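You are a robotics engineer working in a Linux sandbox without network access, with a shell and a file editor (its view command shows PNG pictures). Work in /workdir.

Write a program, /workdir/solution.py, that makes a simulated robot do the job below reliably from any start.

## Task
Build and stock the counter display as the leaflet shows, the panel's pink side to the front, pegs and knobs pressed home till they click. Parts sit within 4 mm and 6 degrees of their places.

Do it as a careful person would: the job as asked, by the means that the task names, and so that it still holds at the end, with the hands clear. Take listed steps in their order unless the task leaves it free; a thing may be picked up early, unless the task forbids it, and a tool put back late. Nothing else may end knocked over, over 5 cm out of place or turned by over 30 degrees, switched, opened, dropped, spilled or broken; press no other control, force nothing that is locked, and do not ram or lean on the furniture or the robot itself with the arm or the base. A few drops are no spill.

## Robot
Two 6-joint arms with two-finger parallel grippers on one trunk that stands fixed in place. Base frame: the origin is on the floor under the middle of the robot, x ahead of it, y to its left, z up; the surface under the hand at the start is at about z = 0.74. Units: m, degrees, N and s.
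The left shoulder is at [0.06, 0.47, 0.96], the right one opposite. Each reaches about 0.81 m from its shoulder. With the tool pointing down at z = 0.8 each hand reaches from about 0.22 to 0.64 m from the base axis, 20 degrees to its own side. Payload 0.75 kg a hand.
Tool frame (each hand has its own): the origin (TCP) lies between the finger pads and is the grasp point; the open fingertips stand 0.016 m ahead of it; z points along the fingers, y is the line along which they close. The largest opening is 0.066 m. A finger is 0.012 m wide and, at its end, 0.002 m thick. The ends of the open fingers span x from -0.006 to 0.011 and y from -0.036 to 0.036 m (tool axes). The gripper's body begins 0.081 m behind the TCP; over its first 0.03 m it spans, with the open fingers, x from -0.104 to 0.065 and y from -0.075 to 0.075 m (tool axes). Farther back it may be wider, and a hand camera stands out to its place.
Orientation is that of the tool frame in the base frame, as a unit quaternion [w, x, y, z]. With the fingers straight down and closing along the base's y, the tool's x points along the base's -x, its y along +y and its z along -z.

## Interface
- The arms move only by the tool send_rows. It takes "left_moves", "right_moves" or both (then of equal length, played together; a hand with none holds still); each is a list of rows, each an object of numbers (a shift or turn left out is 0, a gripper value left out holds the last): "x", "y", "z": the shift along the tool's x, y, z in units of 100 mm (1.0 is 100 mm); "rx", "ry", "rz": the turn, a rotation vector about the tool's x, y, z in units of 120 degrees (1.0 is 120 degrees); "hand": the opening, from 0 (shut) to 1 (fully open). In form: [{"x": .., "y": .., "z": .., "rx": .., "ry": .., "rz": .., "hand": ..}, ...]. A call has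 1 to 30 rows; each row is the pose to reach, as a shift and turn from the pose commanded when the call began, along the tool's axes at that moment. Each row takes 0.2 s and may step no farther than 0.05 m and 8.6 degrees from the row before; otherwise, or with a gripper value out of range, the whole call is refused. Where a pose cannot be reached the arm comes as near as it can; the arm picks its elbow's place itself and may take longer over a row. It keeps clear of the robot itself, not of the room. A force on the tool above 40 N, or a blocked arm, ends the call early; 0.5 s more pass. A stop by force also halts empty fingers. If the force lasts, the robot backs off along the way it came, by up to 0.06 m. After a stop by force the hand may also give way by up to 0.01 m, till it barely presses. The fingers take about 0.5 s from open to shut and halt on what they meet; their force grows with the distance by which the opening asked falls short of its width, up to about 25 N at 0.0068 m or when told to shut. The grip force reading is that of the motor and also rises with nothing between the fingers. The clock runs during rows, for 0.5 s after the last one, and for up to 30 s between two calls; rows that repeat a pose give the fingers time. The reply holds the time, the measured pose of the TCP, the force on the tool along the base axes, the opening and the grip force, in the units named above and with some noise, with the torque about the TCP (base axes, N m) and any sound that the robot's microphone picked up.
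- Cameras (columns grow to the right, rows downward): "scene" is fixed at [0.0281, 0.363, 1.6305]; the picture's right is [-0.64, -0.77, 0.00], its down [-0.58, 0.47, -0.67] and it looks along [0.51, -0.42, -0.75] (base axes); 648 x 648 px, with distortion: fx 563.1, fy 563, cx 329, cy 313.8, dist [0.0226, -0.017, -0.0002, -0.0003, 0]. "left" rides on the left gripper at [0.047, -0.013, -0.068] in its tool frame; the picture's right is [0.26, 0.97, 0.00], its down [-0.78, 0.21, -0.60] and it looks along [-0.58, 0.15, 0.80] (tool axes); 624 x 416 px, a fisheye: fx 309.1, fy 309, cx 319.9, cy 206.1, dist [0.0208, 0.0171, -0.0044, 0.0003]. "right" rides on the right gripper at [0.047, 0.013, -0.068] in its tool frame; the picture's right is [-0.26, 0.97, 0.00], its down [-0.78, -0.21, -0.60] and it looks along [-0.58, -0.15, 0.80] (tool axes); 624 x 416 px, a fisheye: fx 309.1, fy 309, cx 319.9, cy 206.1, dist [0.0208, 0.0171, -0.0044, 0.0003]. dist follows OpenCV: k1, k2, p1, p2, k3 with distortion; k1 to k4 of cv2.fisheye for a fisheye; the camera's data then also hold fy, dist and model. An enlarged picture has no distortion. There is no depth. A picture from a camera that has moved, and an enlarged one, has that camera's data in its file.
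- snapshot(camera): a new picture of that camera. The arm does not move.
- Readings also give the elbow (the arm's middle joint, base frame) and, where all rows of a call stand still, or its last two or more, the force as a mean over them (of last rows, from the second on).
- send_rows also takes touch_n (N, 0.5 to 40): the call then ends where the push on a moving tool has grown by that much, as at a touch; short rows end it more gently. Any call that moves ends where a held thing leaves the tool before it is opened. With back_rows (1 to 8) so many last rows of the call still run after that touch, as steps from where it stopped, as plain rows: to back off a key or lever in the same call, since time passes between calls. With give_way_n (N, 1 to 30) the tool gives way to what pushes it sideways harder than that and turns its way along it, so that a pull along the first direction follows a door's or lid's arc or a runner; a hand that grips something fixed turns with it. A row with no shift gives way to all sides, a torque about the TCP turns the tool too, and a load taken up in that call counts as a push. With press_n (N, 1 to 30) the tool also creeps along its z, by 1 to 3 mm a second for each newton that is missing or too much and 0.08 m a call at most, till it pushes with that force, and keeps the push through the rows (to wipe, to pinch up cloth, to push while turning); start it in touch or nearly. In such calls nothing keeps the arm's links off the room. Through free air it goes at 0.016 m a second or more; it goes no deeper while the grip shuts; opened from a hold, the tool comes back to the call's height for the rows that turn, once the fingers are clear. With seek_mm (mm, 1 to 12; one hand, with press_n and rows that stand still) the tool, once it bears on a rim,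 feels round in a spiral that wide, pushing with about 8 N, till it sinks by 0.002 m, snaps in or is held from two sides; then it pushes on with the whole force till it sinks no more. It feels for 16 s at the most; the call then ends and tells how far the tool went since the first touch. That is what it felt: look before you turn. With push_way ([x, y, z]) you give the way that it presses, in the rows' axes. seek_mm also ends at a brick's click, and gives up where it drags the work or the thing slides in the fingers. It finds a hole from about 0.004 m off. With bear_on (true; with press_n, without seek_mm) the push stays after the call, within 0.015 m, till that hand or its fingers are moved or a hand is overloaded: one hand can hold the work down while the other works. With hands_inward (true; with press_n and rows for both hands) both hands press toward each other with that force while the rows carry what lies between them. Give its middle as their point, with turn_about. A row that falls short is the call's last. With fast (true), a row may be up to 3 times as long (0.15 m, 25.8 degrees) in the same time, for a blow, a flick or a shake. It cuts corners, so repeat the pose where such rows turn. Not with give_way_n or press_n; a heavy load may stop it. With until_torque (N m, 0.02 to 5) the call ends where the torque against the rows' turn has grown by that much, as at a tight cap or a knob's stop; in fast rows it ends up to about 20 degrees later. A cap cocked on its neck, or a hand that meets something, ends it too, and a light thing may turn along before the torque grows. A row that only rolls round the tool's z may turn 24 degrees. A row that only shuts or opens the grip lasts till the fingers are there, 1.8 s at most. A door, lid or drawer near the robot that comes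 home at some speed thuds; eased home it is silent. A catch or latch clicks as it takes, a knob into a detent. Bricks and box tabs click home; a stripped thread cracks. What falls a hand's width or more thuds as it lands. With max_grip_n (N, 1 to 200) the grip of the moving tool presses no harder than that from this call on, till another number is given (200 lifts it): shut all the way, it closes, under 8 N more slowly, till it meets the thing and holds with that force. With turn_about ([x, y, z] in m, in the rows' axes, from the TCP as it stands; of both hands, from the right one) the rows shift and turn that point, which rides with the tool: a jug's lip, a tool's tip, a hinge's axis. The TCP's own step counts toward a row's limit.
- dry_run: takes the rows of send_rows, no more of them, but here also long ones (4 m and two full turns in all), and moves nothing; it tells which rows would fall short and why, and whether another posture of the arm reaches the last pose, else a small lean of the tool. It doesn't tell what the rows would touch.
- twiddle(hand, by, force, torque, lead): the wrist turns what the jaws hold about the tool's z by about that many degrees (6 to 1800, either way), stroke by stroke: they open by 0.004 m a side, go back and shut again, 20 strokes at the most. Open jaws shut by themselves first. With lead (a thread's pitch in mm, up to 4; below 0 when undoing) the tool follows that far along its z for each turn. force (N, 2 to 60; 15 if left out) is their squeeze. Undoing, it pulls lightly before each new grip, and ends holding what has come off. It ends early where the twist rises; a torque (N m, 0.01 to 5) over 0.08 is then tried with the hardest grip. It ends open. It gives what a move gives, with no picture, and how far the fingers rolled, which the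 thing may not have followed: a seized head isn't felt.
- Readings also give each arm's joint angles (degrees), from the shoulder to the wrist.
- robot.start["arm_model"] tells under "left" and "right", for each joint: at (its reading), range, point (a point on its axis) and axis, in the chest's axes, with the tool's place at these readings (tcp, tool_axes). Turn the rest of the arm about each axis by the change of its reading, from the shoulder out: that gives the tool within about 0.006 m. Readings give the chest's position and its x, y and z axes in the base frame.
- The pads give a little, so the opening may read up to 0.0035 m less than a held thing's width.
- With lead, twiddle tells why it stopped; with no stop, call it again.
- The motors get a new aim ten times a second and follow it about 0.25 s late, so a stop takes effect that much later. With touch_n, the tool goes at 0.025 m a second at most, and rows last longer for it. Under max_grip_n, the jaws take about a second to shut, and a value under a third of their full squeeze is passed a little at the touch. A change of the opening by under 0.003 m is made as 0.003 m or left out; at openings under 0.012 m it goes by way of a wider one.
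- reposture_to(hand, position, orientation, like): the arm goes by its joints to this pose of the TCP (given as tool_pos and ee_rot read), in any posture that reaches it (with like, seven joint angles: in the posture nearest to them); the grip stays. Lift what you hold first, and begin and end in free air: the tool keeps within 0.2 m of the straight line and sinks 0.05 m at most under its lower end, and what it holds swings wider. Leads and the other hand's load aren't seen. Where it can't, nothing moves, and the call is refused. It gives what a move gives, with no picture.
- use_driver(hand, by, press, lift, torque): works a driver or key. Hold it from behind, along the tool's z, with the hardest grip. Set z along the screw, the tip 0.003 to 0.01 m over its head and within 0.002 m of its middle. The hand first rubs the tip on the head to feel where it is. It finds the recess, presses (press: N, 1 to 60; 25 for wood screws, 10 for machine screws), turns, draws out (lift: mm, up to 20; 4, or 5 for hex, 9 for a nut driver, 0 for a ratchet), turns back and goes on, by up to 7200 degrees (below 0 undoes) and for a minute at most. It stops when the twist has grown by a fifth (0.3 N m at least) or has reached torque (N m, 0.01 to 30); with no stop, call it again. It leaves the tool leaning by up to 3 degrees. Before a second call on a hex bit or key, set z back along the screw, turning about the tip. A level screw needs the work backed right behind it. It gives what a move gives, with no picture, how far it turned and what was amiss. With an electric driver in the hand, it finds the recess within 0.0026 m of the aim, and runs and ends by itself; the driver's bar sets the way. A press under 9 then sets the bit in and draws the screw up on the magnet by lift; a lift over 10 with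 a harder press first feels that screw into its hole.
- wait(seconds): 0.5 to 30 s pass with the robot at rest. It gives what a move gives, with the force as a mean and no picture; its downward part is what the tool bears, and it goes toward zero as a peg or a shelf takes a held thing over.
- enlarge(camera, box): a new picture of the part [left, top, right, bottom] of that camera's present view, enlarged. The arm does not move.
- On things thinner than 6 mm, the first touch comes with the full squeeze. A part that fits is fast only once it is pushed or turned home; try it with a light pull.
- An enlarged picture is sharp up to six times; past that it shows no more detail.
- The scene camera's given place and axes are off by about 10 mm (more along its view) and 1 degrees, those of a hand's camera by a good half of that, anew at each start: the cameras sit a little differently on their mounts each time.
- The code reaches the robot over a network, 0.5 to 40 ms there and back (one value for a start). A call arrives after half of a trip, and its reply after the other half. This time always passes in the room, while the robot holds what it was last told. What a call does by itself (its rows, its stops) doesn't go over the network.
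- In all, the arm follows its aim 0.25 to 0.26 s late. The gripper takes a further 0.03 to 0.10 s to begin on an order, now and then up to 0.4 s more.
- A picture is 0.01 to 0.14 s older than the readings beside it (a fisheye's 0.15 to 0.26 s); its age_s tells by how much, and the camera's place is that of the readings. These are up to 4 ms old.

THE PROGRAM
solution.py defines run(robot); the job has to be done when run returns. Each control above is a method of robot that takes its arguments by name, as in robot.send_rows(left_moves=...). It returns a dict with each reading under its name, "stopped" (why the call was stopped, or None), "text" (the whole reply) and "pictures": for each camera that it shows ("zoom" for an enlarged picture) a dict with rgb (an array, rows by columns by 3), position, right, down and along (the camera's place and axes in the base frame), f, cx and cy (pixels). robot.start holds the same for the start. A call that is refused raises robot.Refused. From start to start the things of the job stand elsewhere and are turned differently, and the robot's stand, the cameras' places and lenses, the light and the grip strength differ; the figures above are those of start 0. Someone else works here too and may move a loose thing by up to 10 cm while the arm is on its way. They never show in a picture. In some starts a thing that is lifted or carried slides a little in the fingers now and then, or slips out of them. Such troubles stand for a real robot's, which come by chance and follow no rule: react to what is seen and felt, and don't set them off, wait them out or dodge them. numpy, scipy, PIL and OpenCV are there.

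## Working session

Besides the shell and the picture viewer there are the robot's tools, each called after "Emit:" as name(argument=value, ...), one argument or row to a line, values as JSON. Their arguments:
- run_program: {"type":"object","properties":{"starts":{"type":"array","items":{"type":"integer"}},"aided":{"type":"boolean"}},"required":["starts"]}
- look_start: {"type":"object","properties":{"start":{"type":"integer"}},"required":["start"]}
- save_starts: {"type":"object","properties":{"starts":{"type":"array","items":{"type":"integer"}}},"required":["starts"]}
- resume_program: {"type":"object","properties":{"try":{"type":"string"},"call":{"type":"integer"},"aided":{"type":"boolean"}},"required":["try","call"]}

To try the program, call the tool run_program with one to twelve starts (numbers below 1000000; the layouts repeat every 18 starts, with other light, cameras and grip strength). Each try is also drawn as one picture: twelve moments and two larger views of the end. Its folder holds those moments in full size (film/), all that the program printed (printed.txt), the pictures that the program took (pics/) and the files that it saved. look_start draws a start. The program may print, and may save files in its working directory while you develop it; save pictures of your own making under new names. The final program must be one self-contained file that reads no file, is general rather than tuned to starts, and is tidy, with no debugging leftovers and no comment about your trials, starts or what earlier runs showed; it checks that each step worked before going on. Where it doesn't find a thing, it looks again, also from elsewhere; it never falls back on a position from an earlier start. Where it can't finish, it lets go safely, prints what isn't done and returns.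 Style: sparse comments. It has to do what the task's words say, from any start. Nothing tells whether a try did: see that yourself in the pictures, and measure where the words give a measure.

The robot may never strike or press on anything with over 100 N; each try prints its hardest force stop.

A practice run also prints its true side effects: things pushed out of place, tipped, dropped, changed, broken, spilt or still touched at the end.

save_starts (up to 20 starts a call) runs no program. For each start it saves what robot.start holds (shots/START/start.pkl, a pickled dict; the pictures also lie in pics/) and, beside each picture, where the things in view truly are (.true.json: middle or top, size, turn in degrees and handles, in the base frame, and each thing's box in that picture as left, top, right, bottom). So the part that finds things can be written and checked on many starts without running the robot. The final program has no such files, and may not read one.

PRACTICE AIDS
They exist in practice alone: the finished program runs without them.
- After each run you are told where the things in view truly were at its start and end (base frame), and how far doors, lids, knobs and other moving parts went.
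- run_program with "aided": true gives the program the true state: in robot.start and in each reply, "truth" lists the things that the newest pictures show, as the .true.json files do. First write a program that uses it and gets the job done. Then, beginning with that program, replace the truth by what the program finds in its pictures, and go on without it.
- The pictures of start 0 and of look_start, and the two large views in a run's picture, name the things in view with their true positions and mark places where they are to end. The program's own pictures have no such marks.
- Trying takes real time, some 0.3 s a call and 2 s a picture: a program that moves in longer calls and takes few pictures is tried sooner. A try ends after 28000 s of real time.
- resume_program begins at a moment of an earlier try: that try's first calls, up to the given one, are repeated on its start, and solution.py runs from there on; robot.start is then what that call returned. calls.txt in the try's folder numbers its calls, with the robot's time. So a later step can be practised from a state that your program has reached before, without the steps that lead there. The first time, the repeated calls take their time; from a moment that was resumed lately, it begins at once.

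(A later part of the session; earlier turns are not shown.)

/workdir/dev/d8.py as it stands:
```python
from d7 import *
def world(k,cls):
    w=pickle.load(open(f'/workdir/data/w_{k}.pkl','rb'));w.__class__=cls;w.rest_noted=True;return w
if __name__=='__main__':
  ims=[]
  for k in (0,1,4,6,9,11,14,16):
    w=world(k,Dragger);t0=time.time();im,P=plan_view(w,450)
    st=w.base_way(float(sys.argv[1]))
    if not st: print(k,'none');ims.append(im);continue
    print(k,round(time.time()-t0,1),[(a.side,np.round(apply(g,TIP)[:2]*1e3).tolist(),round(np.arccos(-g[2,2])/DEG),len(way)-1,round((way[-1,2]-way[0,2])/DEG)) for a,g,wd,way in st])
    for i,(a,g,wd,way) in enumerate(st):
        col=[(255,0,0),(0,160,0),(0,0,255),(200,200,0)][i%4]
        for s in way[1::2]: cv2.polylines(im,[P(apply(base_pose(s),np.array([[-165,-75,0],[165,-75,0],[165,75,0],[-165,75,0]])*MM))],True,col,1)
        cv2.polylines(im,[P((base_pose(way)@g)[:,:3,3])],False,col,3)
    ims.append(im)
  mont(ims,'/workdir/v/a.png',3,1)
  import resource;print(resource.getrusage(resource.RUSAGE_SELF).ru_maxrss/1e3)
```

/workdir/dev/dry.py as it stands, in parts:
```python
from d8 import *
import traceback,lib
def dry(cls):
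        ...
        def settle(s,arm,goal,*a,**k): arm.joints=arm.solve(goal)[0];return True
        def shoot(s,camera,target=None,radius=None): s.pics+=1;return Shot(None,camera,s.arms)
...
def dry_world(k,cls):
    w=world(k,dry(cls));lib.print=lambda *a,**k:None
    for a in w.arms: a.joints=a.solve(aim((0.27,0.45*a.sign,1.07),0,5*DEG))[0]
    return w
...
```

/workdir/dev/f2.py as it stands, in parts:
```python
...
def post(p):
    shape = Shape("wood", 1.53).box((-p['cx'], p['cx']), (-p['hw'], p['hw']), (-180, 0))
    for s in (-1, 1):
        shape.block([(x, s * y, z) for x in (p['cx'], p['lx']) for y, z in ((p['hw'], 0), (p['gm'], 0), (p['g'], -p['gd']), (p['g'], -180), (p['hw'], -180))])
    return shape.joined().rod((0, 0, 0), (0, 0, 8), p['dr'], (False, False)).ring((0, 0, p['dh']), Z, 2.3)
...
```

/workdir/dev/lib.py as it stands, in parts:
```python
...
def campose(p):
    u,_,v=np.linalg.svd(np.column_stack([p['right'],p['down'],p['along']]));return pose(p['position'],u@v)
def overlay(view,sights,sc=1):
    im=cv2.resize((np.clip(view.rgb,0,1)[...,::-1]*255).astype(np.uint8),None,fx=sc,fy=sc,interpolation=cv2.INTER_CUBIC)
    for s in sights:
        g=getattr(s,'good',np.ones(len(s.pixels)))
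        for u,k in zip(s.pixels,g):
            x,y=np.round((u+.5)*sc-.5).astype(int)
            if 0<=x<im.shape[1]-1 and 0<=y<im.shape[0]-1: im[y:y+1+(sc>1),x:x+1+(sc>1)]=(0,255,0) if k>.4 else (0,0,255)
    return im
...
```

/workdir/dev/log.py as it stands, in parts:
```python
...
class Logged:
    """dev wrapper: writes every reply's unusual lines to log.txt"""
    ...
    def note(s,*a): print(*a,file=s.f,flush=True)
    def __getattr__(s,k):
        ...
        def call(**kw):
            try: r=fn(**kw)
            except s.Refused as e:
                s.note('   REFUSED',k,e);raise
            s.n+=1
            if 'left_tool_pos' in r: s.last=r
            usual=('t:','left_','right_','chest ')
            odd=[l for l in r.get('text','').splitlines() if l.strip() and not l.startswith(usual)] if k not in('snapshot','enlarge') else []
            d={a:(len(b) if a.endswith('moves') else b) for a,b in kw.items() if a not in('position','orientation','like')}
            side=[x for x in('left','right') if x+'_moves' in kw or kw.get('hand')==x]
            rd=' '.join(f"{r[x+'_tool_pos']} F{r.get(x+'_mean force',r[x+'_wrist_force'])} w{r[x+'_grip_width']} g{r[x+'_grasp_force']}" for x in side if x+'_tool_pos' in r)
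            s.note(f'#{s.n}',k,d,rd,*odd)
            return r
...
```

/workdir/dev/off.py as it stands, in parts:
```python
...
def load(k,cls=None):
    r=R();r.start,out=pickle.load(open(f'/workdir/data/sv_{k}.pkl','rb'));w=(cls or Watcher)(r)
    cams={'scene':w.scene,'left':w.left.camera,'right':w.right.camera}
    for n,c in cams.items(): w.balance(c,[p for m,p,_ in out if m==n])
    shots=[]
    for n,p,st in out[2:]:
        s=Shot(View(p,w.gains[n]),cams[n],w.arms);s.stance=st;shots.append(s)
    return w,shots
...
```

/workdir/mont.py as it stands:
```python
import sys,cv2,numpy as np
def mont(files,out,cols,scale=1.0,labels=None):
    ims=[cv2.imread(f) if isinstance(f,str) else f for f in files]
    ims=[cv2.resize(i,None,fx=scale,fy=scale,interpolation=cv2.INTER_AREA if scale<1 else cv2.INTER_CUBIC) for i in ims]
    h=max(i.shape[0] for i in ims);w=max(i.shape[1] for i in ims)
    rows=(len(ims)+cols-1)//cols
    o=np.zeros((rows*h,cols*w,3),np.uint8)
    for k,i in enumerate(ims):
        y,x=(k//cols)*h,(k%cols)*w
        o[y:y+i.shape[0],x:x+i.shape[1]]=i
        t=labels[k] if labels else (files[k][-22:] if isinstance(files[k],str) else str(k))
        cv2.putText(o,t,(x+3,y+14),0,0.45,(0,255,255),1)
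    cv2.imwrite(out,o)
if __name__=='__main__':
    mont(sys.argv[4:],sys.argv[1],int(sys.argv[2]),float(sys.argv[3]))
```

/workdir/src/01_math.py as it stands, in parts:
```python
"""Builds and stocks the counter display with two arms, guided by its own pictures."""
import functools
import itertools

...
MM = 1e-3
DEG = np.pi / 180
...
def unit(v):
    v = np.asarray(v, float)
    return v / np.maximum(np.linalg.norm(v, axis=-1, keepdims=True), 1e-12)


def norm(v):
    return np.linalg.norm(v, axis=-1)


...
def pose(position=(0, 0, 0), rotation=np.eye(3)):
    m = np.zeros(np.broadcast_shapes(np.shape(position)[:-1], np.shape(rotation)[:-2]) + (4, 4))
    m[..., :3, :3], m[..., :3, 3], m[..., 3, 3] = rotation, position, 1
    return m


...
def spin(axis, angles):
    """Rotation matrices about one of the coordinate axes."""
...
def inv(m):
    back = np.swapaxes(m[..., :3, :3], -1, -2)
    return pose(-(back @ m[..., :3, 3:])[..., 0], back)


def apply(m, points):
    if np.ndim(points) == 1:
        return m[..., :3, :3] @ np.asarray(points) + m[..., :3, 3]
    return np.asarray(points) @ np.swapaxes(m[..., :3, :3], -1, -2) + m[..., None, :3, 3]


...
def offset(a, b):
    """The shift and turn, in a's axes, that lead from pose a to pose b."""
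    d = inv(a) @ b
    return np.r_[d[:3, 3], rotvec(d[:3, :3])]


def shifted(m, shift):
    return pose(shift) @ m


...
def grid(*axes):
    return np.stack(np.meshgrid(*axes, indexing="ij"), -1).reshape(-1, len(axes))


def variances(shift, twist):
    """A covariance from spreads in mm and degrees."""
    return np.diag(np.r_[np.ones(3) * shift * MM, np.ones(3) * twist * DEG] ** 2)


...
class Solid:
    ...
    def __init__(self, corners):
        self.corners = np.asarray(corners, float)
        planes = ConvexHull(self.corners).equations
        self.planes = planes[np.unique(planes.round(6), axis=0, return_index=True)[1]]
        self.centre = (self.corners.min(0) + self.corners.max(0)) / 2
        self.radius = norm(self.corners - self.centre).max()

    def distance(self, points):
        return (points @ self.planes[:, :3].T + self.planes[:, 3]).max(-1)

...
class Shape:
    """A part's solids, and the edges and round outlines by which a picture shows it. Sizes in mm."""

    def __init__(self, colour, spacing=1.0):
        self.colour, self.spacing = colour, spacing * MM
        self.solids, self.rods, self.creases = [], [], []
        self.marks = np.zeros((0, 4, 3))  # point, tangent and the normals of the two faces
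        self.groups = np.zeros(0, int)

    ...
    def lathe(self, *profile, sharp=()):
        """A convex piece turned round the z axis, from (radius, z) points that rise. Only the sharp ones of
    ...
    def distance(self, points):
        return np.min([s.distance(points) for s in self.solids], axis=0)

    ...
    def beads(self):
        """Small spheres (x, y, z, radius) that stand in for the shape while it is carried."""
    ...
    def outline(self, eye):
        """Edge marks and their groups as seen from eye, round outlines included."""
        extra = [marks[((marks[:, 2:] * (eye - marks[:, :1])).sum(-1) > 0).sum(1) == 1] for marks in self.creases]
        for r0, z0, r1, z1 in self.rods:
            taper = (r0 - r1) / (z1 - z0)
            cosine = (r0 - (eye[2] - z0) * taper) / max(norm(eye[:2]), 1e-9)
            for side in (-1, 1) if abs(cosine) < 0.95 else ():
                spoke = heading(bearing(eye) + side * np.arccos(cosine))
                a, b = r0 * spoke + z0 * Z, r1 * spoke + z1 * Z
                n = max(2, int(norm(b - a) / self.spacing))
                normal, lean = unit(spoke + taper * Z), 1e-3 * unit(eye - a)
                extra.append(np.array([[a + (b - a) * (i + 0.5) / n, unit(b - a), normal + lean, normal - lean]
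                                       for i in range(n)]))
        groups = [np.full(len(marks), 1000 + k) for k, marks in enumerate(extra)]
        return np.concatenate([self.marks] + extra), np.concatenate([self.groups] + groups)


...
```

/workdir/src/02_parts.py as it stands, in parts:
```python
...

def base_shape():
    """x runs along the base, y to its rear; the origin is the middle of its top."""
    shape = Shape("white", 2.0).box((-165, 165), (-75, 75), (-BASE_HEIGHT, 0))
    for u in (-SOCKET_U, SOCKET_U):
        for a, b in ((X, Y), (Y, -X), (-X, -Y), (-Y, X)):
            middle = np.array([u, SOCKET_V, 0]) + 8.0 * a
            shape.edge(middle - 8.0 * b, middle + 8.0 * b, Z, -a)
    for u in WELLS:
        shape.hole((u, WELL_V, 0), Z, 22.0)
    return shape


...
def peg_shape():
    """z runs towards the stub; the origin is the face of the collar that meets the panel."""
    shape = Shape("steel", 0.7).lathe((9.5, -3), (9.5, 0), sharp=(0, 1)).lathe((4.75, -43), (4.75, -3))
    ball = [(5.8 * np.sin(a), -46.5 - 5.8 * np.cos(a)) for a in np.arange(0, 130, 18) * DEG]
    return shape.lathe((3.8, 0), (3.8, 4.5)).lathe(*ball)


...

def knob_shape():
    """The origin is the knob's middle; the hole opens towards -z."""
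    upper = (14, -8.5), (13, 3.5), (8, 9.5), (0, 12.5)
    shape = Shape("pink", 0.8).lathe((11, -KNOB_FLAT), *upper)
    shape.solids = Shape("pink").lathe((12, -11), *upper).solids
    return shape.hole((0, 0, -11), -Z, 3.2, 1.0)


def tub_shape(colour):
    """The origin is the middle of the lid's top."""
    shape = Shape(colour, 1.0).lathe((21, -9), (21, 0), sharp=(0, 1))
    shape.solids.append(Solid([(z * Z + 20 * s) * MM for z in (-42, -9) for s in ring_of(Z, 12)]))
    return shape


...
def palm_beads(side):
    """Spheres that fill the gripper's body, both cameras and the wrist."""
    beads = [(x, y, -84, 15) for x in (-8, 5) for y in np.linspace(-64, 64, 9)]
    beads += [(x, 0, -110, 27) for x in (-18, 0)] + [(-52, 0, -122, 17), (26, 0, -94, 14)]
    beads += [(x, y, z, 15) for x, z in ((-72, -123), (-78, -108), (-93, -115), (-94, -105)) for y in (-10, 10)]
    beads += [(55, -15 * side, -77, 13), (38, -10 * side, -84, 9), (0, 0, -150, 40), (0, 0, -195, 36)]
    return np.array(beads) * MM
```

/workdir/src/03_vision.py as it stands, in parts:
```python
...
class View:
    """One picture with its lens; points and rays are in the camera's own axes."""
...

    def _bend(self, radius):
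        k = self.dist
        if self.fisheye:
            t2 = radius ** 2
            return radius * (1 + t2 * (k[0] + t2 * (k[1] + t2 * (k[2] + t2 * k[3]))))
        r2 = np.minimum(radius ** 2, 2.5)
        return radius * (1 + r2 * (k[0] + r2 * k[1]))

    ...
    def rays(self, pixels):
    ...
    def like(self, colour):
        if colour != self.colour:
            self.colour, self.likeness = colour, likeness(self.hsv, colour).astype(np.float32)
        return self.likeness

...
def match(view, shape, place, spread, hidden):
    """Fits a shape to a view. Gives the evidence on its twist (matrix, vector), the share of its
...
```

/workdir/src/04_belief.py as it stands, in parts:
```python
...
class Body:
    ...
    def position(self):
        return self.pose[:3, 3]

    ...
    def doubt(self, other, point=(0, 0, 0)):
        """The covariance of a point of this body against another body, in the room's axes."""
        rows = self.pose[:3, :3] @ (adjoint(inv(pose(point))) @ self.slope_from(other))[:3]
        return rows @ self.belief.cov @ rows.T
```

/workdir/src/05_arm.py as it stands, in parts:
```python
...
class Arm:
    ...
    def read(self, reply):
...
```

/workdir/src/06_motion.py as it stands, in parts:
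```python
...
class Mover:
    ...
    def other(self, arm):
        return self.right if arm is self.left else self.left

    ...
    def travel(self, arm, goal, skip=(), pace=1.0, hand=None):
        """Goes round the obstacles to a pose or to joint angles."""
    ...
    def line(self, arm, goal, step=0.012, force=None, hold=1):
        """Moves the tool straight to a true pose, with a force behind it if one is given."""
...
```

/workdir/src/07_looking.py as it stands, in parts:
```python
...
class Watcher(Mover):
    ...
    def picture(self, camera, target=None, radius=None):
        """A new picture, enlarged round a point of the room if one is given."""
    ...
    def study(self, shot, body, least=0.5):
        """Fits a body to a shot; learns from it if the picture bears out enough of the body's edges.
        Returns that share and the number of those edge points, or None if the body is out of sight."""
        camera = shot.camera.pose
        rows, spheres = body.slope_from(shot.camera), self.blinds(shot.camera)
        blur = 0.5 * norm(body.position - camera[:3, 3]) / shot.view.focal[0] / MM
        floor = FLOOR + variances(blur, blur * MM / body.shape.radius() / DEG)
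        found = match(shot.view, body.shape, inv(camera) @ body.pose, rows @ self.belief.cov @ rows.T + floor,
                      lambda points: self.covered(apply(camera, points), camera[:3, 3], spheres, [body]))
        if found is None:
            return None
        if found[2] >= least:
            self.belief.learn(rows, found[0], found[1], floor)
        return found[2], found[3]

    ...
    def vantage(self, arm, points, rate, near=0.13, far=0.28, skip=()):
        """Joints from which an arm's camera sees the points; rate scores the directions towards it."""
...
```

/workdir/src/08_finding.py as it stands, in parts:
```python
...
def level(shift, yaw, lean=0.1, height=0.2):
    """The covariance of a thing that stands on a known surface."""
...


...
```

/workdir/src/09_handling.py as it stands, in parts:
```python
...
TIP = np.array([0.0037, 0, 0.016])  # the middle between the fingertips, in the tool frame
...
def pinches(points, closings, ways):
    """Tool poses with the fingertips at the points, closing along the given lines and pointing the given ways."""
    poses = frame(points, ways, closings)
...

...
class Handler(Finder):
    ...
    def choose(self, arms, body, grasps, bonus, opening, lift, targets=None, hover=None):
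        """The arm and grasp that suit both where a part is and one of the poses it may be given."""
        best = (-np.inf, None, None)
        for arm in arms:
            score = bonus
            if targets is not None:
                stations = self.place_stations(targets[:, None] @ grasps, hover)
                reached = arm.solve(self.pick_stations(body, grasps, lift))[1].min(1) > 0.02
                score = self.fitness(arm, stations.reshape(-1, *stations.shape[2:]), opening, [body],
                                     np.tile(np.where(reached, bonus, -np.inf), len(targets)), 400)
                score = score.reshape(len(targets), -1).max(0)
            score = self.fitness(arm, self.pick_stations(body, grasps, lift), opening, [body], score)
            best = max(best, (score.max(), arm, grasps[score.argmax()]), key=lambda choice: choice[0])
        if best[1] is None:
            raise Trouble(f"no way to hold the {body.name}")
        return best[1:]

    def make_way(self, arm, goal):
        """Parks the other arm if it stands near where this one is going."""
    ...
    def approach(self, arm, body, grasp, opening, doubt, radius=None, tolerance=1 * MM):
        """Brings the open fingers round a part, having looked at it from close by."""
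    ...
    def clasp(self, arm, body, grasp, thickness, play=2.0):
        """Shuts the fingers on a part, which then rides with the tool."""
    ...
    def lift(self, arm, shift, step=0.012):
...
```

View /workdir/v/a.png

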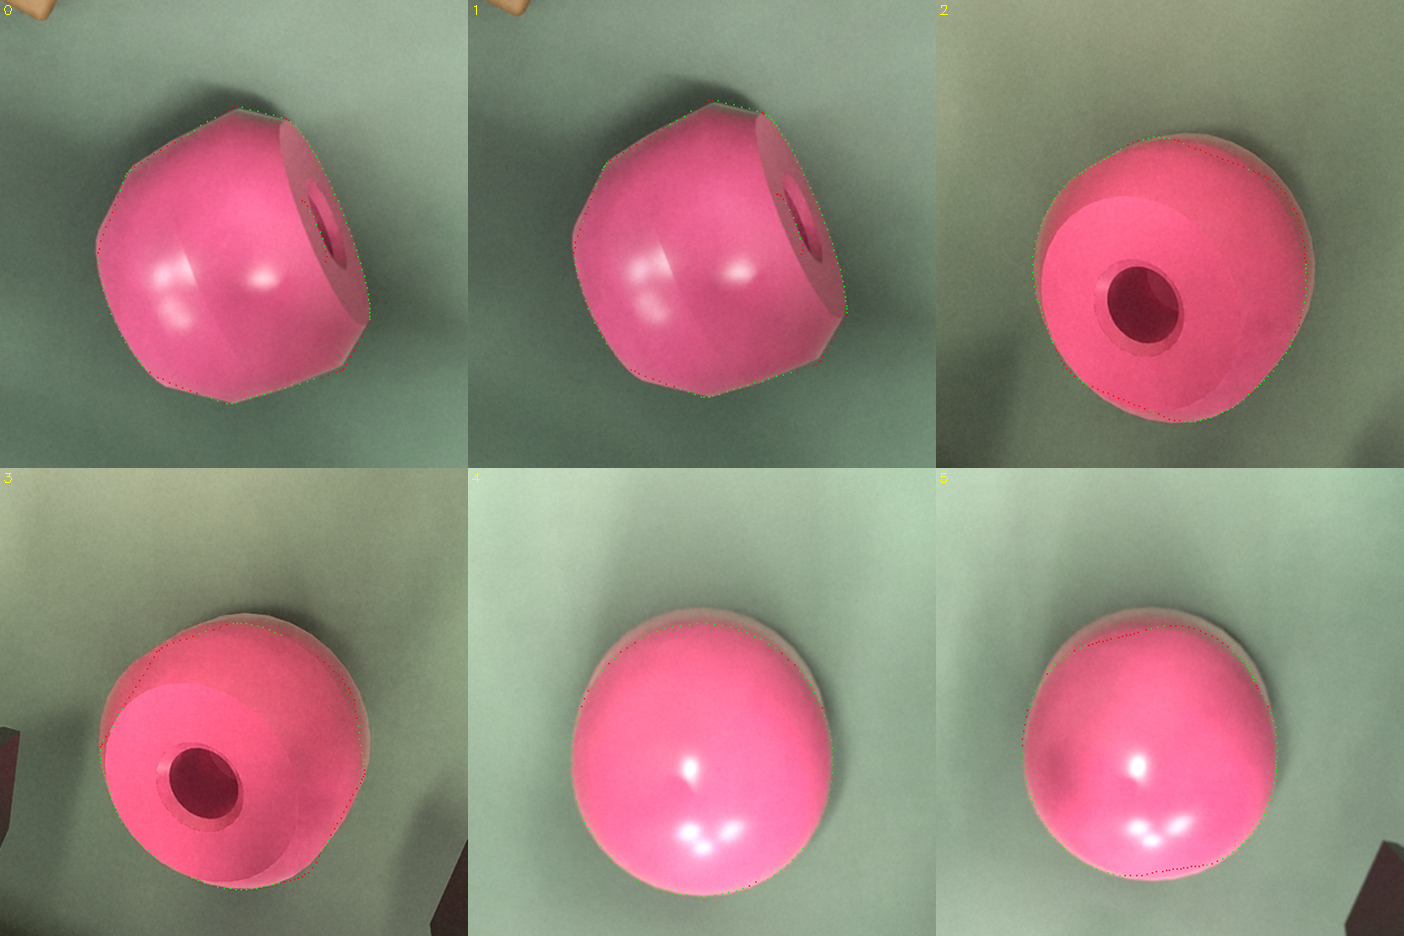

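```bash
cd /workdir; python3 - <<'EOF'
s=open('src/02_parts.py').read()
a=s.index('def knob_shape');b=s.index('def tub_shape')
s=s[:a]+'''def knob_shape():
    """Nearly a ball; the origin is its middle, and the hole opens towards -z."""
    return Shape("pink", 1.5, 0.8).lathe(*ball(13.2, 0, 180))


'''+s[b:]
s=s.replace('''    ball = [(5.8 * np.sin(a), -46.5 - 5.8 * np.cos(a)) for a in np.arange(0, 130, 18) * DEG]
    return shape.lathe((3.8, 0), (3.8, 4.5)).lathe(*ball)''','''    return shape.lathe((3.8, 0), (3.8, 4.5)).lathe(*ball(5.8, -46.5, 126))''')
s=s.replace('''def base_shape():''','''def ball(radius, z, angle):
    return [(round(radius * np.sin(a), 3), z - radius * np.cos(a)) for a in np.arange(0, angle + 1, 18) * DEG]


def base_shape():''')
open('src/02_parts.py','w').write(s)
s=open('src/01_math.py').read()
s=s.replace('''    def __init__(self, colour, spacing=1.0):
        self.colour, self.spacing = colour, spacing * MM
''','''    def __init__(self, colour, spacing=1.0, roughness=0.12):
        self.colour, self.spacing, self.roughness = colour, spacing * MM, roughness * MM
''')
s=s.replace('''        return np.concatenate([self.marks] + extra), np.concatenate([self.groups] + groups)''','''        return np.concatenate([self.marks] + extra), np.concatenate([self.groups] + groups)''')
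open('src/01_math.py','w').write(s)
s=open('src/03_vision.py').read()
s=s.replace('''    def _bend(self, radius):''','''    def reduced(self, factor):
        """The same view with pixels that are larger by the factor."""
        if factor < 1.2:
            return self
        small = copy.copy(self)
        small.rgb = cv2.resize(self.rgb, None, fx=1 / factor, fy=1 / factor, interpolation=cv2.INTER_AREA)
        small.height, small.width = small.rgb.shape[:2]
        small.focal, small.middle = self.focal / factor, (self.middle + 0.5) / factor - 0.5
        small.hsv, small.colour = cv2.cvtColor(small.rgb, cv2.COLOR_RGB2HSV), None
        return small

    def _bend(self, radius):''')
open('src/03_vision.py','w').write(s)
s=open('src/01_math.py').read()
s=s.replace("import functools\n","import copy\nimport functools\n")
open('src/01_math.py','w').write(s)
s=open('src/07_looking.py').read()
s=s.replace('''        blur = 0.5 * norm(body.position - camera[:3, 3]) / shot.view.focal[0] / MM
''','''        distance = max(0.05, body.shape.distance(apply(inv(body.pose), camera[None, :3, 3]))[0])
        view = shot.view.reduced(body.shape.roughness * shot.view.focal[0] / distance)
        blur = 0.5 * distance / view.focal[0] / MM
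''').replace("found = match(shot.view, body.shape, inv(camera) @ body.pose","found = match(view, body.shape, inv(camera) @ body.pose")
open('src/07_looking.py','w').write(s)
EOF
cd dev; cat > kn.py <<'EOF'
from lib import *
def pic(f):
    p=json.load(open(f+'.json'));p['rgb']=cv2.imread(f+'.png')[...,::-1];return p
if __name__=='__main__':
  sh=knob_shape();ims=[]
  for f in ['020_start0/pics/074_zoom','020_start0/pics/121_zoom','020_start9/pics/090_zoom','020_start9/pics/106_zoom','020_start3/pics/084_zoom','020_start3/pics/086_zoom']:
    p=pic('/workdir/runs/'+f);v=View(p);cam=campose(p)
    m=v.like('pink')>.5;yy,xx=np.nonzero(m);ray=v.rays([xx.mean(),yy.mean()]);c=apply(cam,ray*v.focal[0]*.0133/np.sqrt(m.sum()/np.pi)/ray[2]**1.5)
    d=norm(c-cam[:3,3])-.013;v=v.reduced(sh.roughness*v.focal[0]/d)
    r=match(v,sh,inv(cam)@pose(c+[.003,.002,0]),variances(3,0.01),nothing);print(r[2:4],r[4][:3])
    ims.append(overlay(v,[r[5]],4))
  mont(ims,'/workdir/v/a.png',3,1)
EOF
python3 kn.py; python3 d4.py 0 9 2>&1 | grep -v "^  \|Trace\|Type"
```

```text
(np.float32(0.77272725), np.float32(34.0)) [-0.0031 -0.0021  0.0008]
(np.float32(0.8333333), np.float32(35.0)) [-0.0025 -0.0023  0.0017]
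(np.float32(1.0), np.float32(44.0)) [-0.0029 -0.0028  0.0021]
(np.float32(1.0), np.float32(44.0)) [-0.0027 -0.0031  0.0018]
(np.float32(1.0), np.float32(40.0)) [-0.003  -0.0022  0.002 ]
(np.float32(1.0), np.float32(36.0)) [-0.0031 -0.0021  0.0014]
0 base[7,-17,0] panel[23,-21,0] heade[16,-19,0] post[17,-19,2] post[14,-18,2] peg[3,-16,-1] peg[4,-15,0] red c[1,-18,0] yello[2,-16,-1] blue [2,-17,-1] purpl[1,-15,0] knob[15,-16,1] knob[16,-14,5] black[11,-14,0] orang[4,-11,0] green[6,-13,0]
```

```bash
cd /workdir; cat > dev/harness.py <<'EOF'
from lib import *
import lib,os,traceback
from log import Logged
def fmt(v,k=1): return '['+' '.join('%.*f'%(k,x) for x in np.ravel(v))+']'
def twist(t): return fmt(t[:3]/MM)+fmt(t[3:]/DEG)
lib.fmt=fmt;lib.twist=twist
def dev(cls):
    class Dev(cls):
        quiet=False
        def identify(s,*a,**k):
            s.quiet=True
            try: return cls.identify(s,*a,**k)
            finally: s.quiet=False
        def study(s,shot,body,least=.5):
            if s.quiet: return cls.study(s,shot,body,least)
            before=inv(shot.camera.pose)@body.pose;got=[];old=lib.match
            def spy(*a):
                r=old(*a);got.append(r);return r
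            lib.match=spy
            try: r=cls.study(s,shot,body,least)
            finally: lib.match=old
            n=s.robot.n+s.robot.before;os.makedirs('ov',exist_ok=True)
            if not hasattr(shot,'im'): shot.im=(np.clip(shot.view.rgb,0,1)[...,::-1]**.8*255).astype(np.uint8).copy();shot.name='ov/%04d_%03d_%s.jpg'%(n,len(os.listdir('ov')),shot.camera.name[0])
            if got and got[0]:
                sg=got[0][5];k=shot.view.focal[0]/sg.view.focal[0]
                for u,g in zip((sg.pixels+.5)*k-.5,sg.good):
                    cv2.circle(shot.im,(int(round(u[0])),int(round(u[1]))),1,(0,255,0) if g>.4 else (0,0,255),-1)
                s.robot.note('   see',shot.name[3:-4],body.name,'%.2f %d'%r,twist(got[0][4]))
            else: s.robot.note('   see',shot.name[3:-4],body.name,'out of sight')
            cv2.imwrite(shot.name,shot.im,[cv2.IMWRITE_JPEG_QUALITY,92]);return r
    return Dev
def checkpoint(job,name):
    r=job.robot;job.robot=None;c=job.__class__;job.__class__=Finder
    for k,v in job.lenses.items():
        v.rgb=v.hsv=v.likeness=v.colour=None
    with open(name+'.pkl','wb') as f: pickle.dump((job,r.n+r.before),f)
    job.robot=r;job.__class__=c;print('CHECKPOINT',name,r.n+r.before);r.note('CHECKPOINT',name,r.n+r.before)
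def reshape(job):
    fresh={'base':base_shape,'panel':panel_shape,'header':header_shape,'post':post_shape,'peg':peg_shape,'knob':knob_shape}
    for b in job.things:
        kind=b.name.split()[-1]
        b.shape=fresh[kind]() if kind in fresh else (card_shape if kind=='card' else tub_shape)(b.name.split()[0]);b.beads=b.shape.beads()
    for a in job.arms: a.palm=palm_beads(a.sign)
    class R: start=None
    if hasattr(job,'prepare'): job.prepare()
def begin(robot,cls,resume=None):
    robot=Logged(robot);lib.print=robot.note;cls=dev(cls)
    if resume is None: return cls(robot)
    job,n=pickle.load(open('/workdir/runs/'+resume+'.pkl','rb'));job.__class__=cls;job.robot=robot;robot.before=n;robot.n=0
    reshape(job);return job
def where(job,bodies=None):
    print(' '.join('%s%s'%(b.name[:5],np.round(b.position,3).tolist()) for b in bodies or job.things).replace(', ',','))
EOF
python3 - <<'EOF'
s=open('/workdir/dev/log.py').read()
s=s.replace("s.note(f'#{s.n}',k,d,rd,*odd)","s.note(f'#{s.n+s.before}',k,d,rd,*odd)")
open('/workdir/dev/log.py','w').write(s)
EOF
tail -5 runs/020_start3/calls.txt; tail -12 runs/020_start3/log.txt | cut -c1-220
```

```text
117 203.8 s snapshot
118 204.8 s send_rows
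119 205.8 s send_rows
120 207.9 s send_rows
121 207.9 s snapshot
#111 send_rows {'left_moves': 7} [0.3164, 0.0261, 0.779] F[-5.5, 6.5, 4.2] w0.0449 g0.0 left joints allow a turn about the tool's z of: [40.0, -300.0]
#112 send_rows {'left_moves': 2} [0.316, 0.026, 0.7793] F[4.7, -5.2, -5.1] w0.0449 g0.1 left joints allow a turn about the tool's z of: [40.0, -300.0]
#113 send_rows {'left_moves': 2} [0.3152, 0.0254, 0.7798] F[7.0, -7.2, -7.6] w0.0449 g0.1 left joints allow a turn about the tool's z of: [40.0, -300.0]
#114 send_rows {'left_moves': 2} [0.3154, 0.0255, 0.7803] F[5.8, -7.8, -7.6] w0.0449 g0.1 left joints allow a turn about the tool's z of: [40.0, -300.0]
#115 send_rows {'left_moves': 1} [0.3167, 0.0268, 0.7806] F[7.77, -9.08, -4.71] w0.0304 g33.2 left joints allow a turn about the tool's z of: [40.0, -300.0]
#116 send_rows {'left_moves': 3} [0.3188, 0.0217, 0.7807] F[-16.0, 25.4, 4.6] w0.0307 g32.6 left joints allow a turn about the tool's z of: [40.0, -310.0]
#117 snapshot {'camera': 'left'} 
LEG True True [1. 0.] 2.8 [ 0.1  0.6 -0.2] 0.0307 [-16.   25.4   4.6]
#118 send_rows {'left_moves': 2} [0.3189, 0.0218, 0.7808] F[11.6, -12.2, -0.5] w0.0306 g33.3 left joints allow a turn about the tool's z of: [40.0, -300.0]
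#119 send_rows {'left_moves': 1} [0.3186, 0.0215, 0.7808] F[7.42, -7.45, -2.35] w0.0437 g0.1 left joints allow a turn about the tool's z of: [40.0, -300.0]
#120 send_rows {'left_moves': 8} [0.3451, 0.0209, 0.8172] F[-20.3, 21.7, 1.2] w0.0437 g0.0 left joints allow a turn about the tool's z of: [40.0, -300.0]
#121 snapshot {'camera': 'left'} 
```

```bash
cd /workdir; cat > src/11_mating.py <<'EOF'

# ---------------------------------------------------------------- putting one part into another

class Fit:
    """How a part goes home: its pose there and the way in, both in the host's frame; the travel from first
    touch to home; and the part's leading point."""

    def __init__(self, host, seat, way, depth, point):
        self.host, self.seat, self.way, self.depth, self.point = host, seat, way, depth * MM, np.array(point) * MM

    @property
    def forward(self):
        return self.host.pose[:3, :3] @ self.way

    def place(self, gap):
        """The part's pose in the room, `gap` short of the first touch."""
        return self.host.pose @ shifted(self.seat, -(self.depth + gap) * self.way)

    def mouth(self):
        return apply(self.place(0), self.point)

    def gap(self, body):
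        return (self.mouth() - apply(body.pose, self.point)) @ self.forward

    def aside(self, body):
        return apply(body.pose, self.point) - self.mouth() + self.gap(body) * self.forward


class Fitter(Dragger):
    """Guides a held part home under the eyes of both hands."""

    def watch(self, arm, points, rate, near=0.12, far=0.22):
        """Brings an arm's camera to where it sees the points."""
        self.travel(arm, self.vantage(arm, points, rate, near, far))

    def compare(self, arm, fit, radius=None, cameras=None):
        """Measures the load against its host. Returns how many pictures showed both."""
        count = 0
        for camera in cameras or (self.other(arm).camera, arm.camera):
            shot = self.shoot(camera, None if radius is None else fit.mouth() - fit.gap(arm.load) / 2 * fit.forward, radius)
            found = [self.study(shot, body, 0.45) for body in (fit.host, arm.load)]
            count += all(share and share[0] >= 0.45 for share in found)
        print("   miss", fmt(fit.aside(arm.load) / MM), "gap %.1f" % (fit.gap(arm.load) / MM), "sd", fmt(np.sqrt(np.diag(arm.load.doubt(fit.host, fit.point))) / MM, 2), "tilt", fmt(offset(fit.place(0), arm.load.pose)[3:] / DEG))
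        return count

    def line_up(self, arm, fit, gap, tolerance, step=0.008, shift=np.zeros(3)):
        goal = shifted(fit.place(gap), shift) @ inv(arm.load.local)
        if norm((goal - arm.tool.pose)[:3, 3]) > 0.003:
            self.line(arm, goal, step)
        done = self.settle(arm, goal, apply(arm.load.local, fit.point), tolerance, 0.8 * DEG, 8, fit.forward)
        print("   lined up", done, fmt(fit.aside(arm.load) / MM), "gap %.1f" % (fit.gap(arm.load) / MM))

    def advance(self, arm, fit, distance, force, step=0.002):
        """Moves the load on along its way in, from where it is."""
        self.line(arm, shifted(arm.tool.pose, distance * fit.forward), step, force * fit.forward)
        print("   advanced", fmt(fit.aside(arm.load) / MM), "gap %.1f" % (fit.gap(arm.load) / MM), arm.force)
EOF
cat > src/12_build.py <<'EOF'

# ---------------------------------------------------------------- building the display

POST_OPENING = 0.038


def post_grasps():
    """Grasps from either side of a post, and a bonus for low ones across the plain faces."""
    height, tilt = grid(np.arange(-150, -9, 20), np.arange(-70, 71, 10) * DEG).T
    grasps, bonus = [], []
    for closing, along, lead, toll in ((Y, X, 3, 0), (X, Y, 7, 0.3)):
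        ways = np.outer(np.sin(tilt), along) - np.outer(np.cos(tilt), Z)
        points = 3.85 * X + np.outer(height, Z) + np.outer(lead * np.sign(tilt), along)
        grasps.append(pinches(points * MM, closing, ways))
        bonus.append(np.tile(-4 * MM * height - toll, 2))
    return np.concatenate(grasps), np.concatenate(bonus)


class Builder(Fitter):
    """The steps of the leaflet."""

    def post_fit(self, side):
        seat = pose(np.array([side * (SOCKET_U + TENON_X), SOCKET_V, POST_HEIGHT]) * MM, spin(2, np.pi * (side > 0)))
        return Fit(self.base, seat, -Z, TENON_LENGTH, (TENON_X, 0, -POST_HEIGHT - TENON_LENGTH))

    def stand_post(self, post, side):
        fit = self.post_fit(side)
        arm, grasp = self.choose(self.arms, post, *post_grasps(), POST_OPENING, 0.05 * Z,
                                 fit.place(-fit.depth)[None], 0.05 * Z)
        print("GRASP", arm.side, fmt(apply(grasp, TIP) / MM), fmt(grasp[:3, 2], 2), fmt(grasp[:3, 0], 2))
        self.approach(arm, post, grasp, POST_OPENING, level(2, 4, 0.5, 0.5))
        self.clasp(arm, post, grasp, 0.023)
        self.lift(arm, 0.05 * Z, 0.008)
        self.make_way(arm, fit.place(0.02) @ inv(post.local))
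        self.travel(arm, fit.place(0.02) @ inv(post.local))
        self.watch(self.other(arm), [fit.mouth(), fit.mouth() + 0.02 * Z], lambda ways: -6 * (ways[:, 2] - 0.5) ** 2)
        self.compare(arm, fit)
        self.compare(arm, fit, 0.035)
        return arm, fit
EOF
python3 - <<'EOF'
s=open('/workdir/src/09_handling.py').read()
s=s.replace('''            score = bonus
            if targets is not None:
''','''            palm = apply(grasps, arm.palm[:, :3])
            score = np.where((body.shape.distance(palm) - arm.palm[:, 3]).min(1) > 0.005, bonus, -np.inf)
            if targets is not None:
''').replace("np.tile(np.where(reached, bonus, -np.inf), len(targets)), 400)","np.tile(np.where(reached, score, -np.inf), len(targets)), 400)")
open('/workdir/src/09_handling.py','w').write(s)
s=open('/workdir/dev/dry.py').read()
s=s.replace("from d8 import *","from d9 import *\nfrom harness import fmt,twist,reshape,where")
s=s[:s.index("if __name__")]+'''def cp(name,cls):
    job,n=pickle.load(open('/workdir/runs/'+name+'.pkl','rb'));job.__class__=dry(cls);reshape(job)
    lib.print=lambda *a,**k:print(*a) if str(a[0]).startswith(('GRASP','no ','the ')) else None
    return job
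'''
s=s.replace("w=world(k,dry(cls));","w=world(k,dry(cls));reshape(w);")
open('/workdir/dev/dry.py','w').write(s)
EOF
cd dev; cat > t1.py <<'EOF'
from dry import *
for name in ('020_start3/base','020_start6/base','020_start9/base'):
  for side in (1,-1):
   for k in (0,1):
    w=cp(name,Builder);t0=time.time();w.posts.sort(key=lambda p:p.position[1])
    print(name,side,k,end=' ')
    try: arm,fit=w.stand_post(w.posts[k],side);print('    ',fmt(arm.joints/DEG,0),fmt(w.other(arm).camera.position,2),round(time.time()-t0,1))
    except Trouble as e: print(e)
EOF
python3 t1.py
```

```text
020_start3/base 1 0 GRASP left [0.9 0.0 -110.0] [-0.87 0.00 -0.50] [-0.50 0.00 0.87]
     [52 50 60 67 31 97] [0.36 -0.29 0.87] 0.6
020_start3/base 1 1 GRASP left [0.9 0.0 -110.0] [-0.87 0.00 -0.50] [-0.50 0.00 0.87]
     [52 50 60 67 31 97] [0.38 -0.27 0.86] 4.2
020_start3/base -1 0 GRASP left [0.9 0.0 -70.0] [-0.17 0.00 -0.98] [-0.98 0.00 0.17]
no free way for the left arm
020_start3/base -1 1 GRASP left [3.9 7.0 -150.0] [0.00 0.87 -0.50] [0.00 -0.50 -0.87]
     [66 27 114 -86 53 134] [0.46 0.00 0.87] 3.8
020_start6/base 1 0 GRASP left [0.9 0.0 -110.0] [-0.87 0.00 -0.50] [-0.50 0.00 0.87]
     [52 52 58 63 32 102] [0.36 -0.28 0.88] 0.4
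020_start6/base 1 1 GRASP left [0.9 0.0 -110.0] [-0.87 0.00 -0.50] [-0.50 0.00 0.87]
     [52 52 58 63 32 102] [0.34 -0.28 0.87] 4.6
020_start6/base -1 0 GRASP left [0.9 0.0 -70.0] [-0.17 0.00 -0.98] [-0.98 0.00 0.17]
no free way for the left arm
020_start6/base -1 1 GRASP left [3.9 7.0 -150.0] [0.00 0.87 -0.50] [0.00 -0.50 -0.87]
     [66 28 113 -87 54 136] [0.34 -0.03 0.87] 3.0
020_start9/base 1 0 GRASP left [0.9 0.0 -110.0] [-0.87 0.00 -0.50] [-0.50 0.00 0.87]
     [53 52 58 63 34 100] [0.34 -0.27 0.87] 0.6
020_start9/base 1 1 GRASP left [0.9 0.0 -110.0] [-0.87 0.00 -0.50] [-0.50 0.00 0.87]
     [53 52 58 63 34 100] [0.35 -0.27 0.87] 0.9
020_start9/base -1 0 GRASP left [0.9 0.0 -50.0] [-0.17 0.00 -0.98] [-0.98 0.00 0.17]
no free way for the left arm
020_start9/base -1 1 GRASP left [3.9 7.0 -150.0] [0.00 0.87 -0.50] [0.00 -0.50 -0.87]
     [66 28 113 -88 53 134] [0.35 -0.01 0.88] 2.3
```

```bash
cd /workdir; cat > solution.py <<'EOF'
import sys; sys.path.insert(0,'/workdir/dev')
from harness import *
def run(robot):
    job=begin(robot,Builder,'020_start3/base');job.posts.sort(key=lambda p:p.position[1])
    arm,fit=job.stand_post(job.posts[0],1);checkpoint(job,'hover')
EOF
```

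```text
(no output)
```

Emit:
resume_program(
  try="020_start3",
  call=121,
)

```text
start 3: the program ran to its end; ended at 239 s after 15 calls; force stops 0; side effects: show post is still touched; show post does not stay where it was left; picture: runs/021_start3/film.png
truly, at the start (base frame, m): display base middle [0.566, -0.106, 0.757], turned -87.0 degrees; grooved post middle [0.555, 0.28, 0.854], turned -180.0 degrees; grooved post middle [0.555, 0.21, 0.854], turned -180.0 degrees; pink peg panel middle [0.746, 0.2, 0.81], turned -90.0 degrees; header sign middle [0.695, 0.2, 0.769], turned -90.0 degrees; red hair tie card middle [0.625, -0.442, 0.784], turned -90.0 degrees; yellow hair tie card middle [0.565, -0.358, 0.784], turned -90.0 degrees; blue hair tie card middle [0.625, -0.358, 0.784], turned -90.0 degrees; purple hair tie card middle [0.565, -0.442, 0.784], turned -90.0 degrees; black elastics tub middle [0.41, -0.153, 0.761], turned 78.0 degrees; orange elastics tub middle [0.589, 0.129, 0.761], turned -105.0 degrees; green elastics tub middle [0.328, -0.154, 0.761], turned -139.0 degrees; pink post knob middle [0.46, 0.248, 0.76], turned -90.0 degrees; pink post knob middle [0.361, 0.002, 0.752], turned 44.0 degrees; display peg middle [0.466, -0.331, 0.761], turned -90.0 degrees; display peg middle [0.466, -0.377, 0.761], turned -90.0 degrees
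truly, at the end (base frame, m): display base middle [0.361, -0.009, 0.757], turned -87.0 degrees; grooved post middle [0.555, 0.28, 0.854], turned -180.0 degrees; grooved post middle [0.417, -0.147, 0.899], turned 93.0 degrees; pink peg panel middle [0.746, 0.2, 0.81], turned -90.0 degrees; header sign middle [0.695, 0.2, 0.769], turned -90.0 degrees; red hair tie card middle [0.625, -0.442, 0.784], turned -90.0 degrees; yellow hair tie card middle [0.565, -0.358, 0.784], turned -90.0 degrees; blue hair tie card middle [0.625, -0.358, 0.784], turned -90.0 degrees; purple hair tie card middle [0.565, -0.442, 0.784], turned -90.0 degrees; black elastics tub middle [0.34, -0.32, 0.761], turned 18.0 degrees; orange elastics tub middle [0.379, 0.241, 0.761], turned -105.0 degrees; green elastics tub middle [0.261, -0.301, 0.761], turned -169.0 degrees; pink post knob middle [0.46, 0.248, 0.76], turned -90.0 degrees; pink post knob middle [0.28, 0.238, 0.752], turned -16.0 degrees; display peg middle [0.466, -0.331, 0.761], turned -90.0 degrees; display peg middle [0.466, -0.377, 0.761], turned -90.0 degrees
CHECKPOINT hover 136
```

```bash
cd /workdir; sed -i "s/usual=('t:','left_','right_','chest ')/usual=('t:','left_','right_','chest ','left joints allow','right joints allow')/" dev/log.py; cut -c1-150 runs/021_start3/log.txt | sed 's/left joints.*//;s/right joints.*//'; python3 mont.py v/a.png 3 0.9 runs/021_start3/ov/*.jpg
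```

```text
GRASP left [0.9 0.0 -110.0] [-0.87 0.00 -0.50] [-0.50 0.00 0.87]
#122 reposture_to {'hand': 'left'} [0.3451, 0.0209, 0.8179] F[7.3, -6.6, -1.4] w0.0437 g0.1
#123 send_rows {'left_moves': 26} [0.496, 0.202, 0.8708] F[8.1, -11.5, -7.4] w0.0376 g0.1 
#124 snapshot {'camera': 'left'} 
   see 0124_000_l post 0.82 228 [-0.4 2.6 0.4][0.6 0.3 -3.4]
#125 send_rows {'left_moves': 6} [0.5166, 0.2034, 0.8592] F[-9.3, 6.1, 4.2] w0.0376 g0.0 
#126 snapshot {'camera': 'left'} 
   see 0126_001_l post 0.94 253 [0.3 0.4 -0.1][0.1 -0.1 -1.5]
#127 send_rows {'left_moves': 7} [0.5359, 0.2034, 0.8483] F[-7.7, 5.1, 4.8] w0.0376 g0.1 
#128 send_rows {'left_moves': 1} [0.5363, 0.203, 0.8484] F[-6.73, 4.27, 4.9] w0.0213 g33.1 
#129 send_rows {'left_moves': 10} [0.5362, 0.2027, 0.8977] F[0.9, -1.2, -8.5] w0.0213 g33.2 
#130 send_rows {'left_moves': 22} [0.494, -0.041, 0.9902] F[-12.9, 16.8, -3.0] w0.0213 g32.9 
#131 send_rows {'left_moves': 28} [0.4149, -0.137, 0.8989] F[-2.4, 2.1, 3.2] w0.0213 g33.0 
#132 send_rows {'right_moves': 23} [0.412, -0.2093, 0.8418] F[-8.4, -4.5, 3.2] w0.026 g0.0 
#133 snapshot {'camera': 'right'} 
   see 0133_002_r base 0.86 314 [0.7 2.3 -0.4][-0.1 0.1 -0.4]
   see 0133_002_r post 0.83 237 [3.0 -0.9 -0.3][0.3 1.3 0.2]
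#134 snapshot {'camera': 'left'} 
   see 0134_003_l base 0.79 40 [-0.2 -0.3 0.0][-0.0 -0.0 0.1]
   see 0134_003_l post 0.78 213 [-3.3 1.1 -1.2][-0.5 -1.9 -0.3]
   miss [0.5 2.9 -0.0] gap 15.0 sd [0.45 0.49 0.48] tilt [-0.4 -0.8 0.0]
#135 enlarge {'camera': 'right', 'box': [238, 56, 370, 188]} 
   see 0135_004_r base 0.85 95 [0.1 -0.0 0.1][0.0 -0.0 -0.1]
   see 0135_004_r post 0.32 29 [0.0 -0.1 0.2][-0.2 -0.0 -0.1]
#136 enlarge {'camera': 'left', 'box': [213, 204, 331, 322]} 
   see 0136_005_l base out of sight
   see 0136_005_l post 0.89 146 [-0.2 0.0 -0.5][0.0 -0.2 0.0]
   miss [0.5 3.2 -0.0] gap 14.6 sd [0.39 0.42 0.42] tilt [-0.4 -0.9 0.1]
CHECKPOINT hover 136
```

View /workdir/v/a.png

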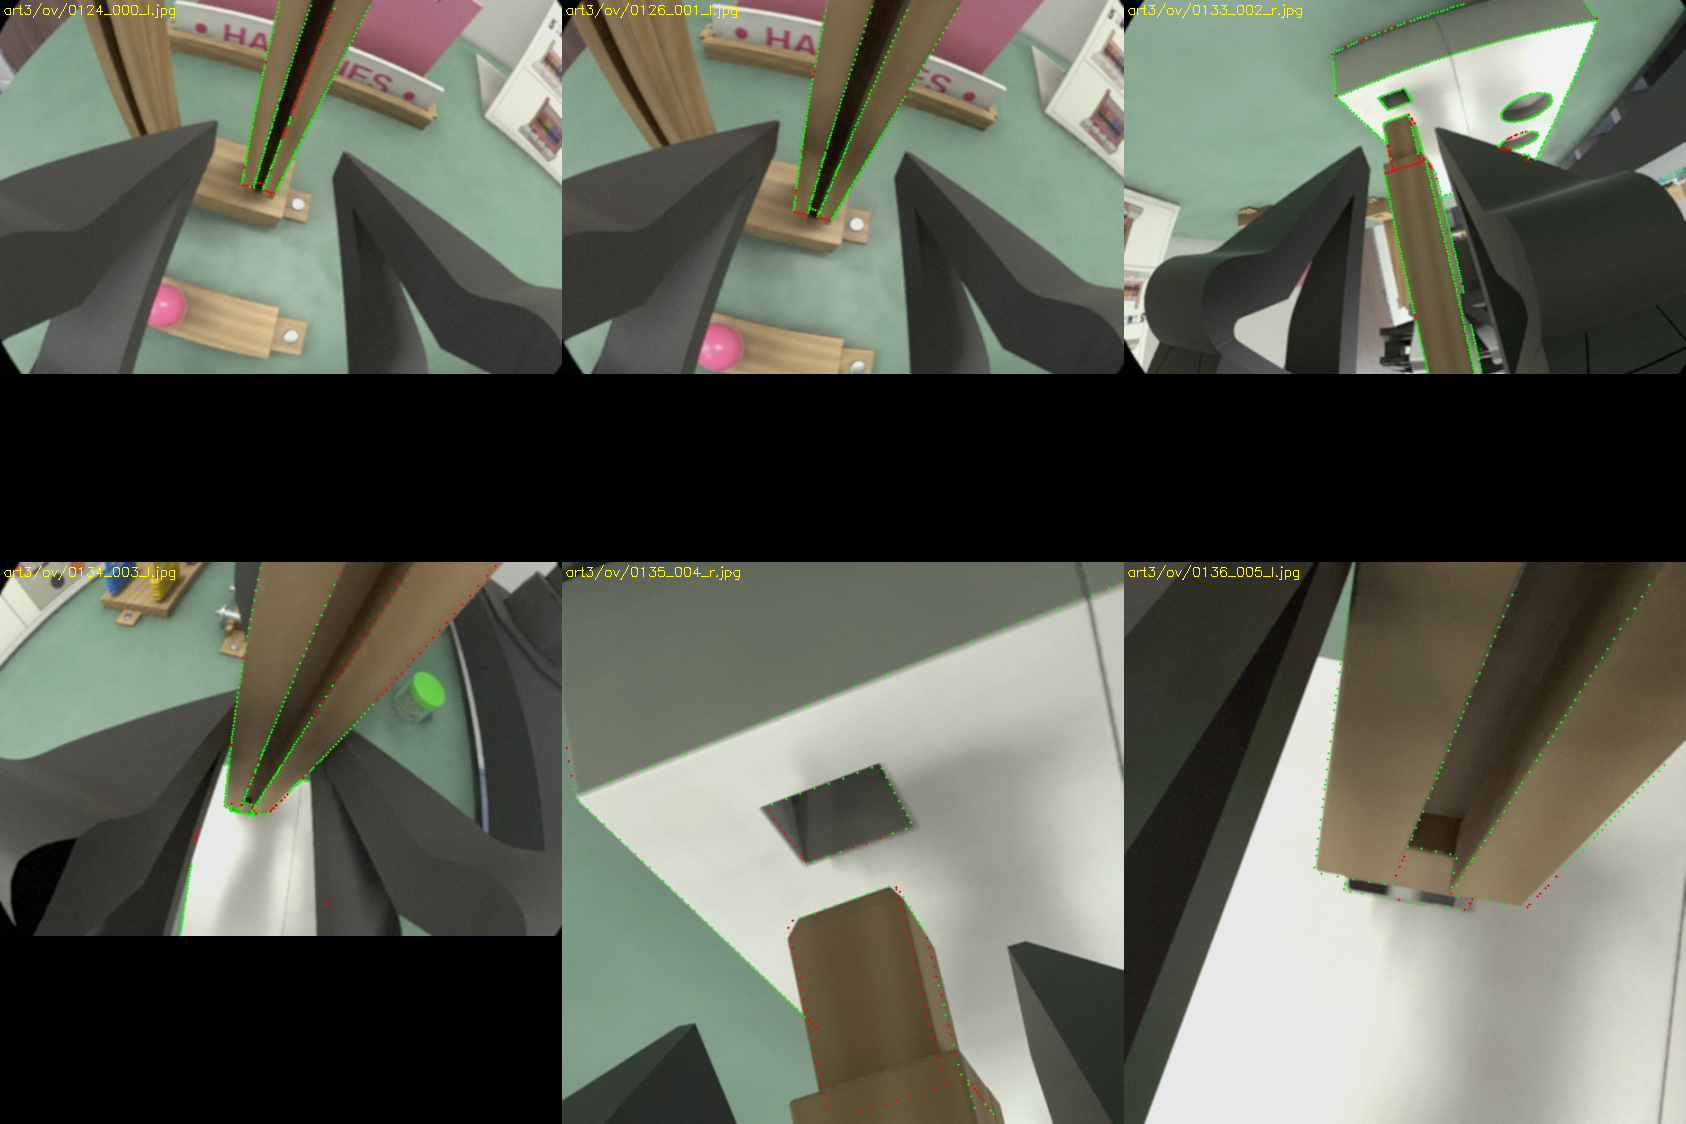

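```bash
cd /workdir; cat >> dev/harness.py <<'EOF'
def gather(job,arm,target,dirs,radii,bodies,out,near=.11,far=.2):
    for d in dirs:
        d=unit(d)
        try: job.watch(arm,[target],lambda ways:8*ways@d,near,far)
        except Trouble as e: print(e);continue
        for r in radii:
            p=job.picture(arm.camera,None if r is None else target,r)
            out.append((p,job.gains[arm.side],[inv(arm.camera.pose)@b.pose for b in bodies],arm.camera.pose))
    return out
EOF
cat > solution.py <<'EOF'
import sys; sys.path.insert(0,'/workdir/dev')
from harness import *
def run(robot):
    job=begin(robot,Builder,'021_start3/hover');post=job.left.load;fit=job.post_fit(1);out=[];B=[post,job.base]
    gather(job,job.right,fit.mouth()+.02*Z,[(0,-1,.15),(-1,-.2,.25),(1,-.5,.3),(-1,-1,1)],[None,.033],B,out)
    gather(job,job.right,post.position,[(0,-1,.1),(-1,-.1,.3),(-.3,-.1,1)],[None,.025],B,out)
    pickle.dump(out,open('/workdir/data/post.pkl','wb'))
EOF
```

```text
(no output)
```

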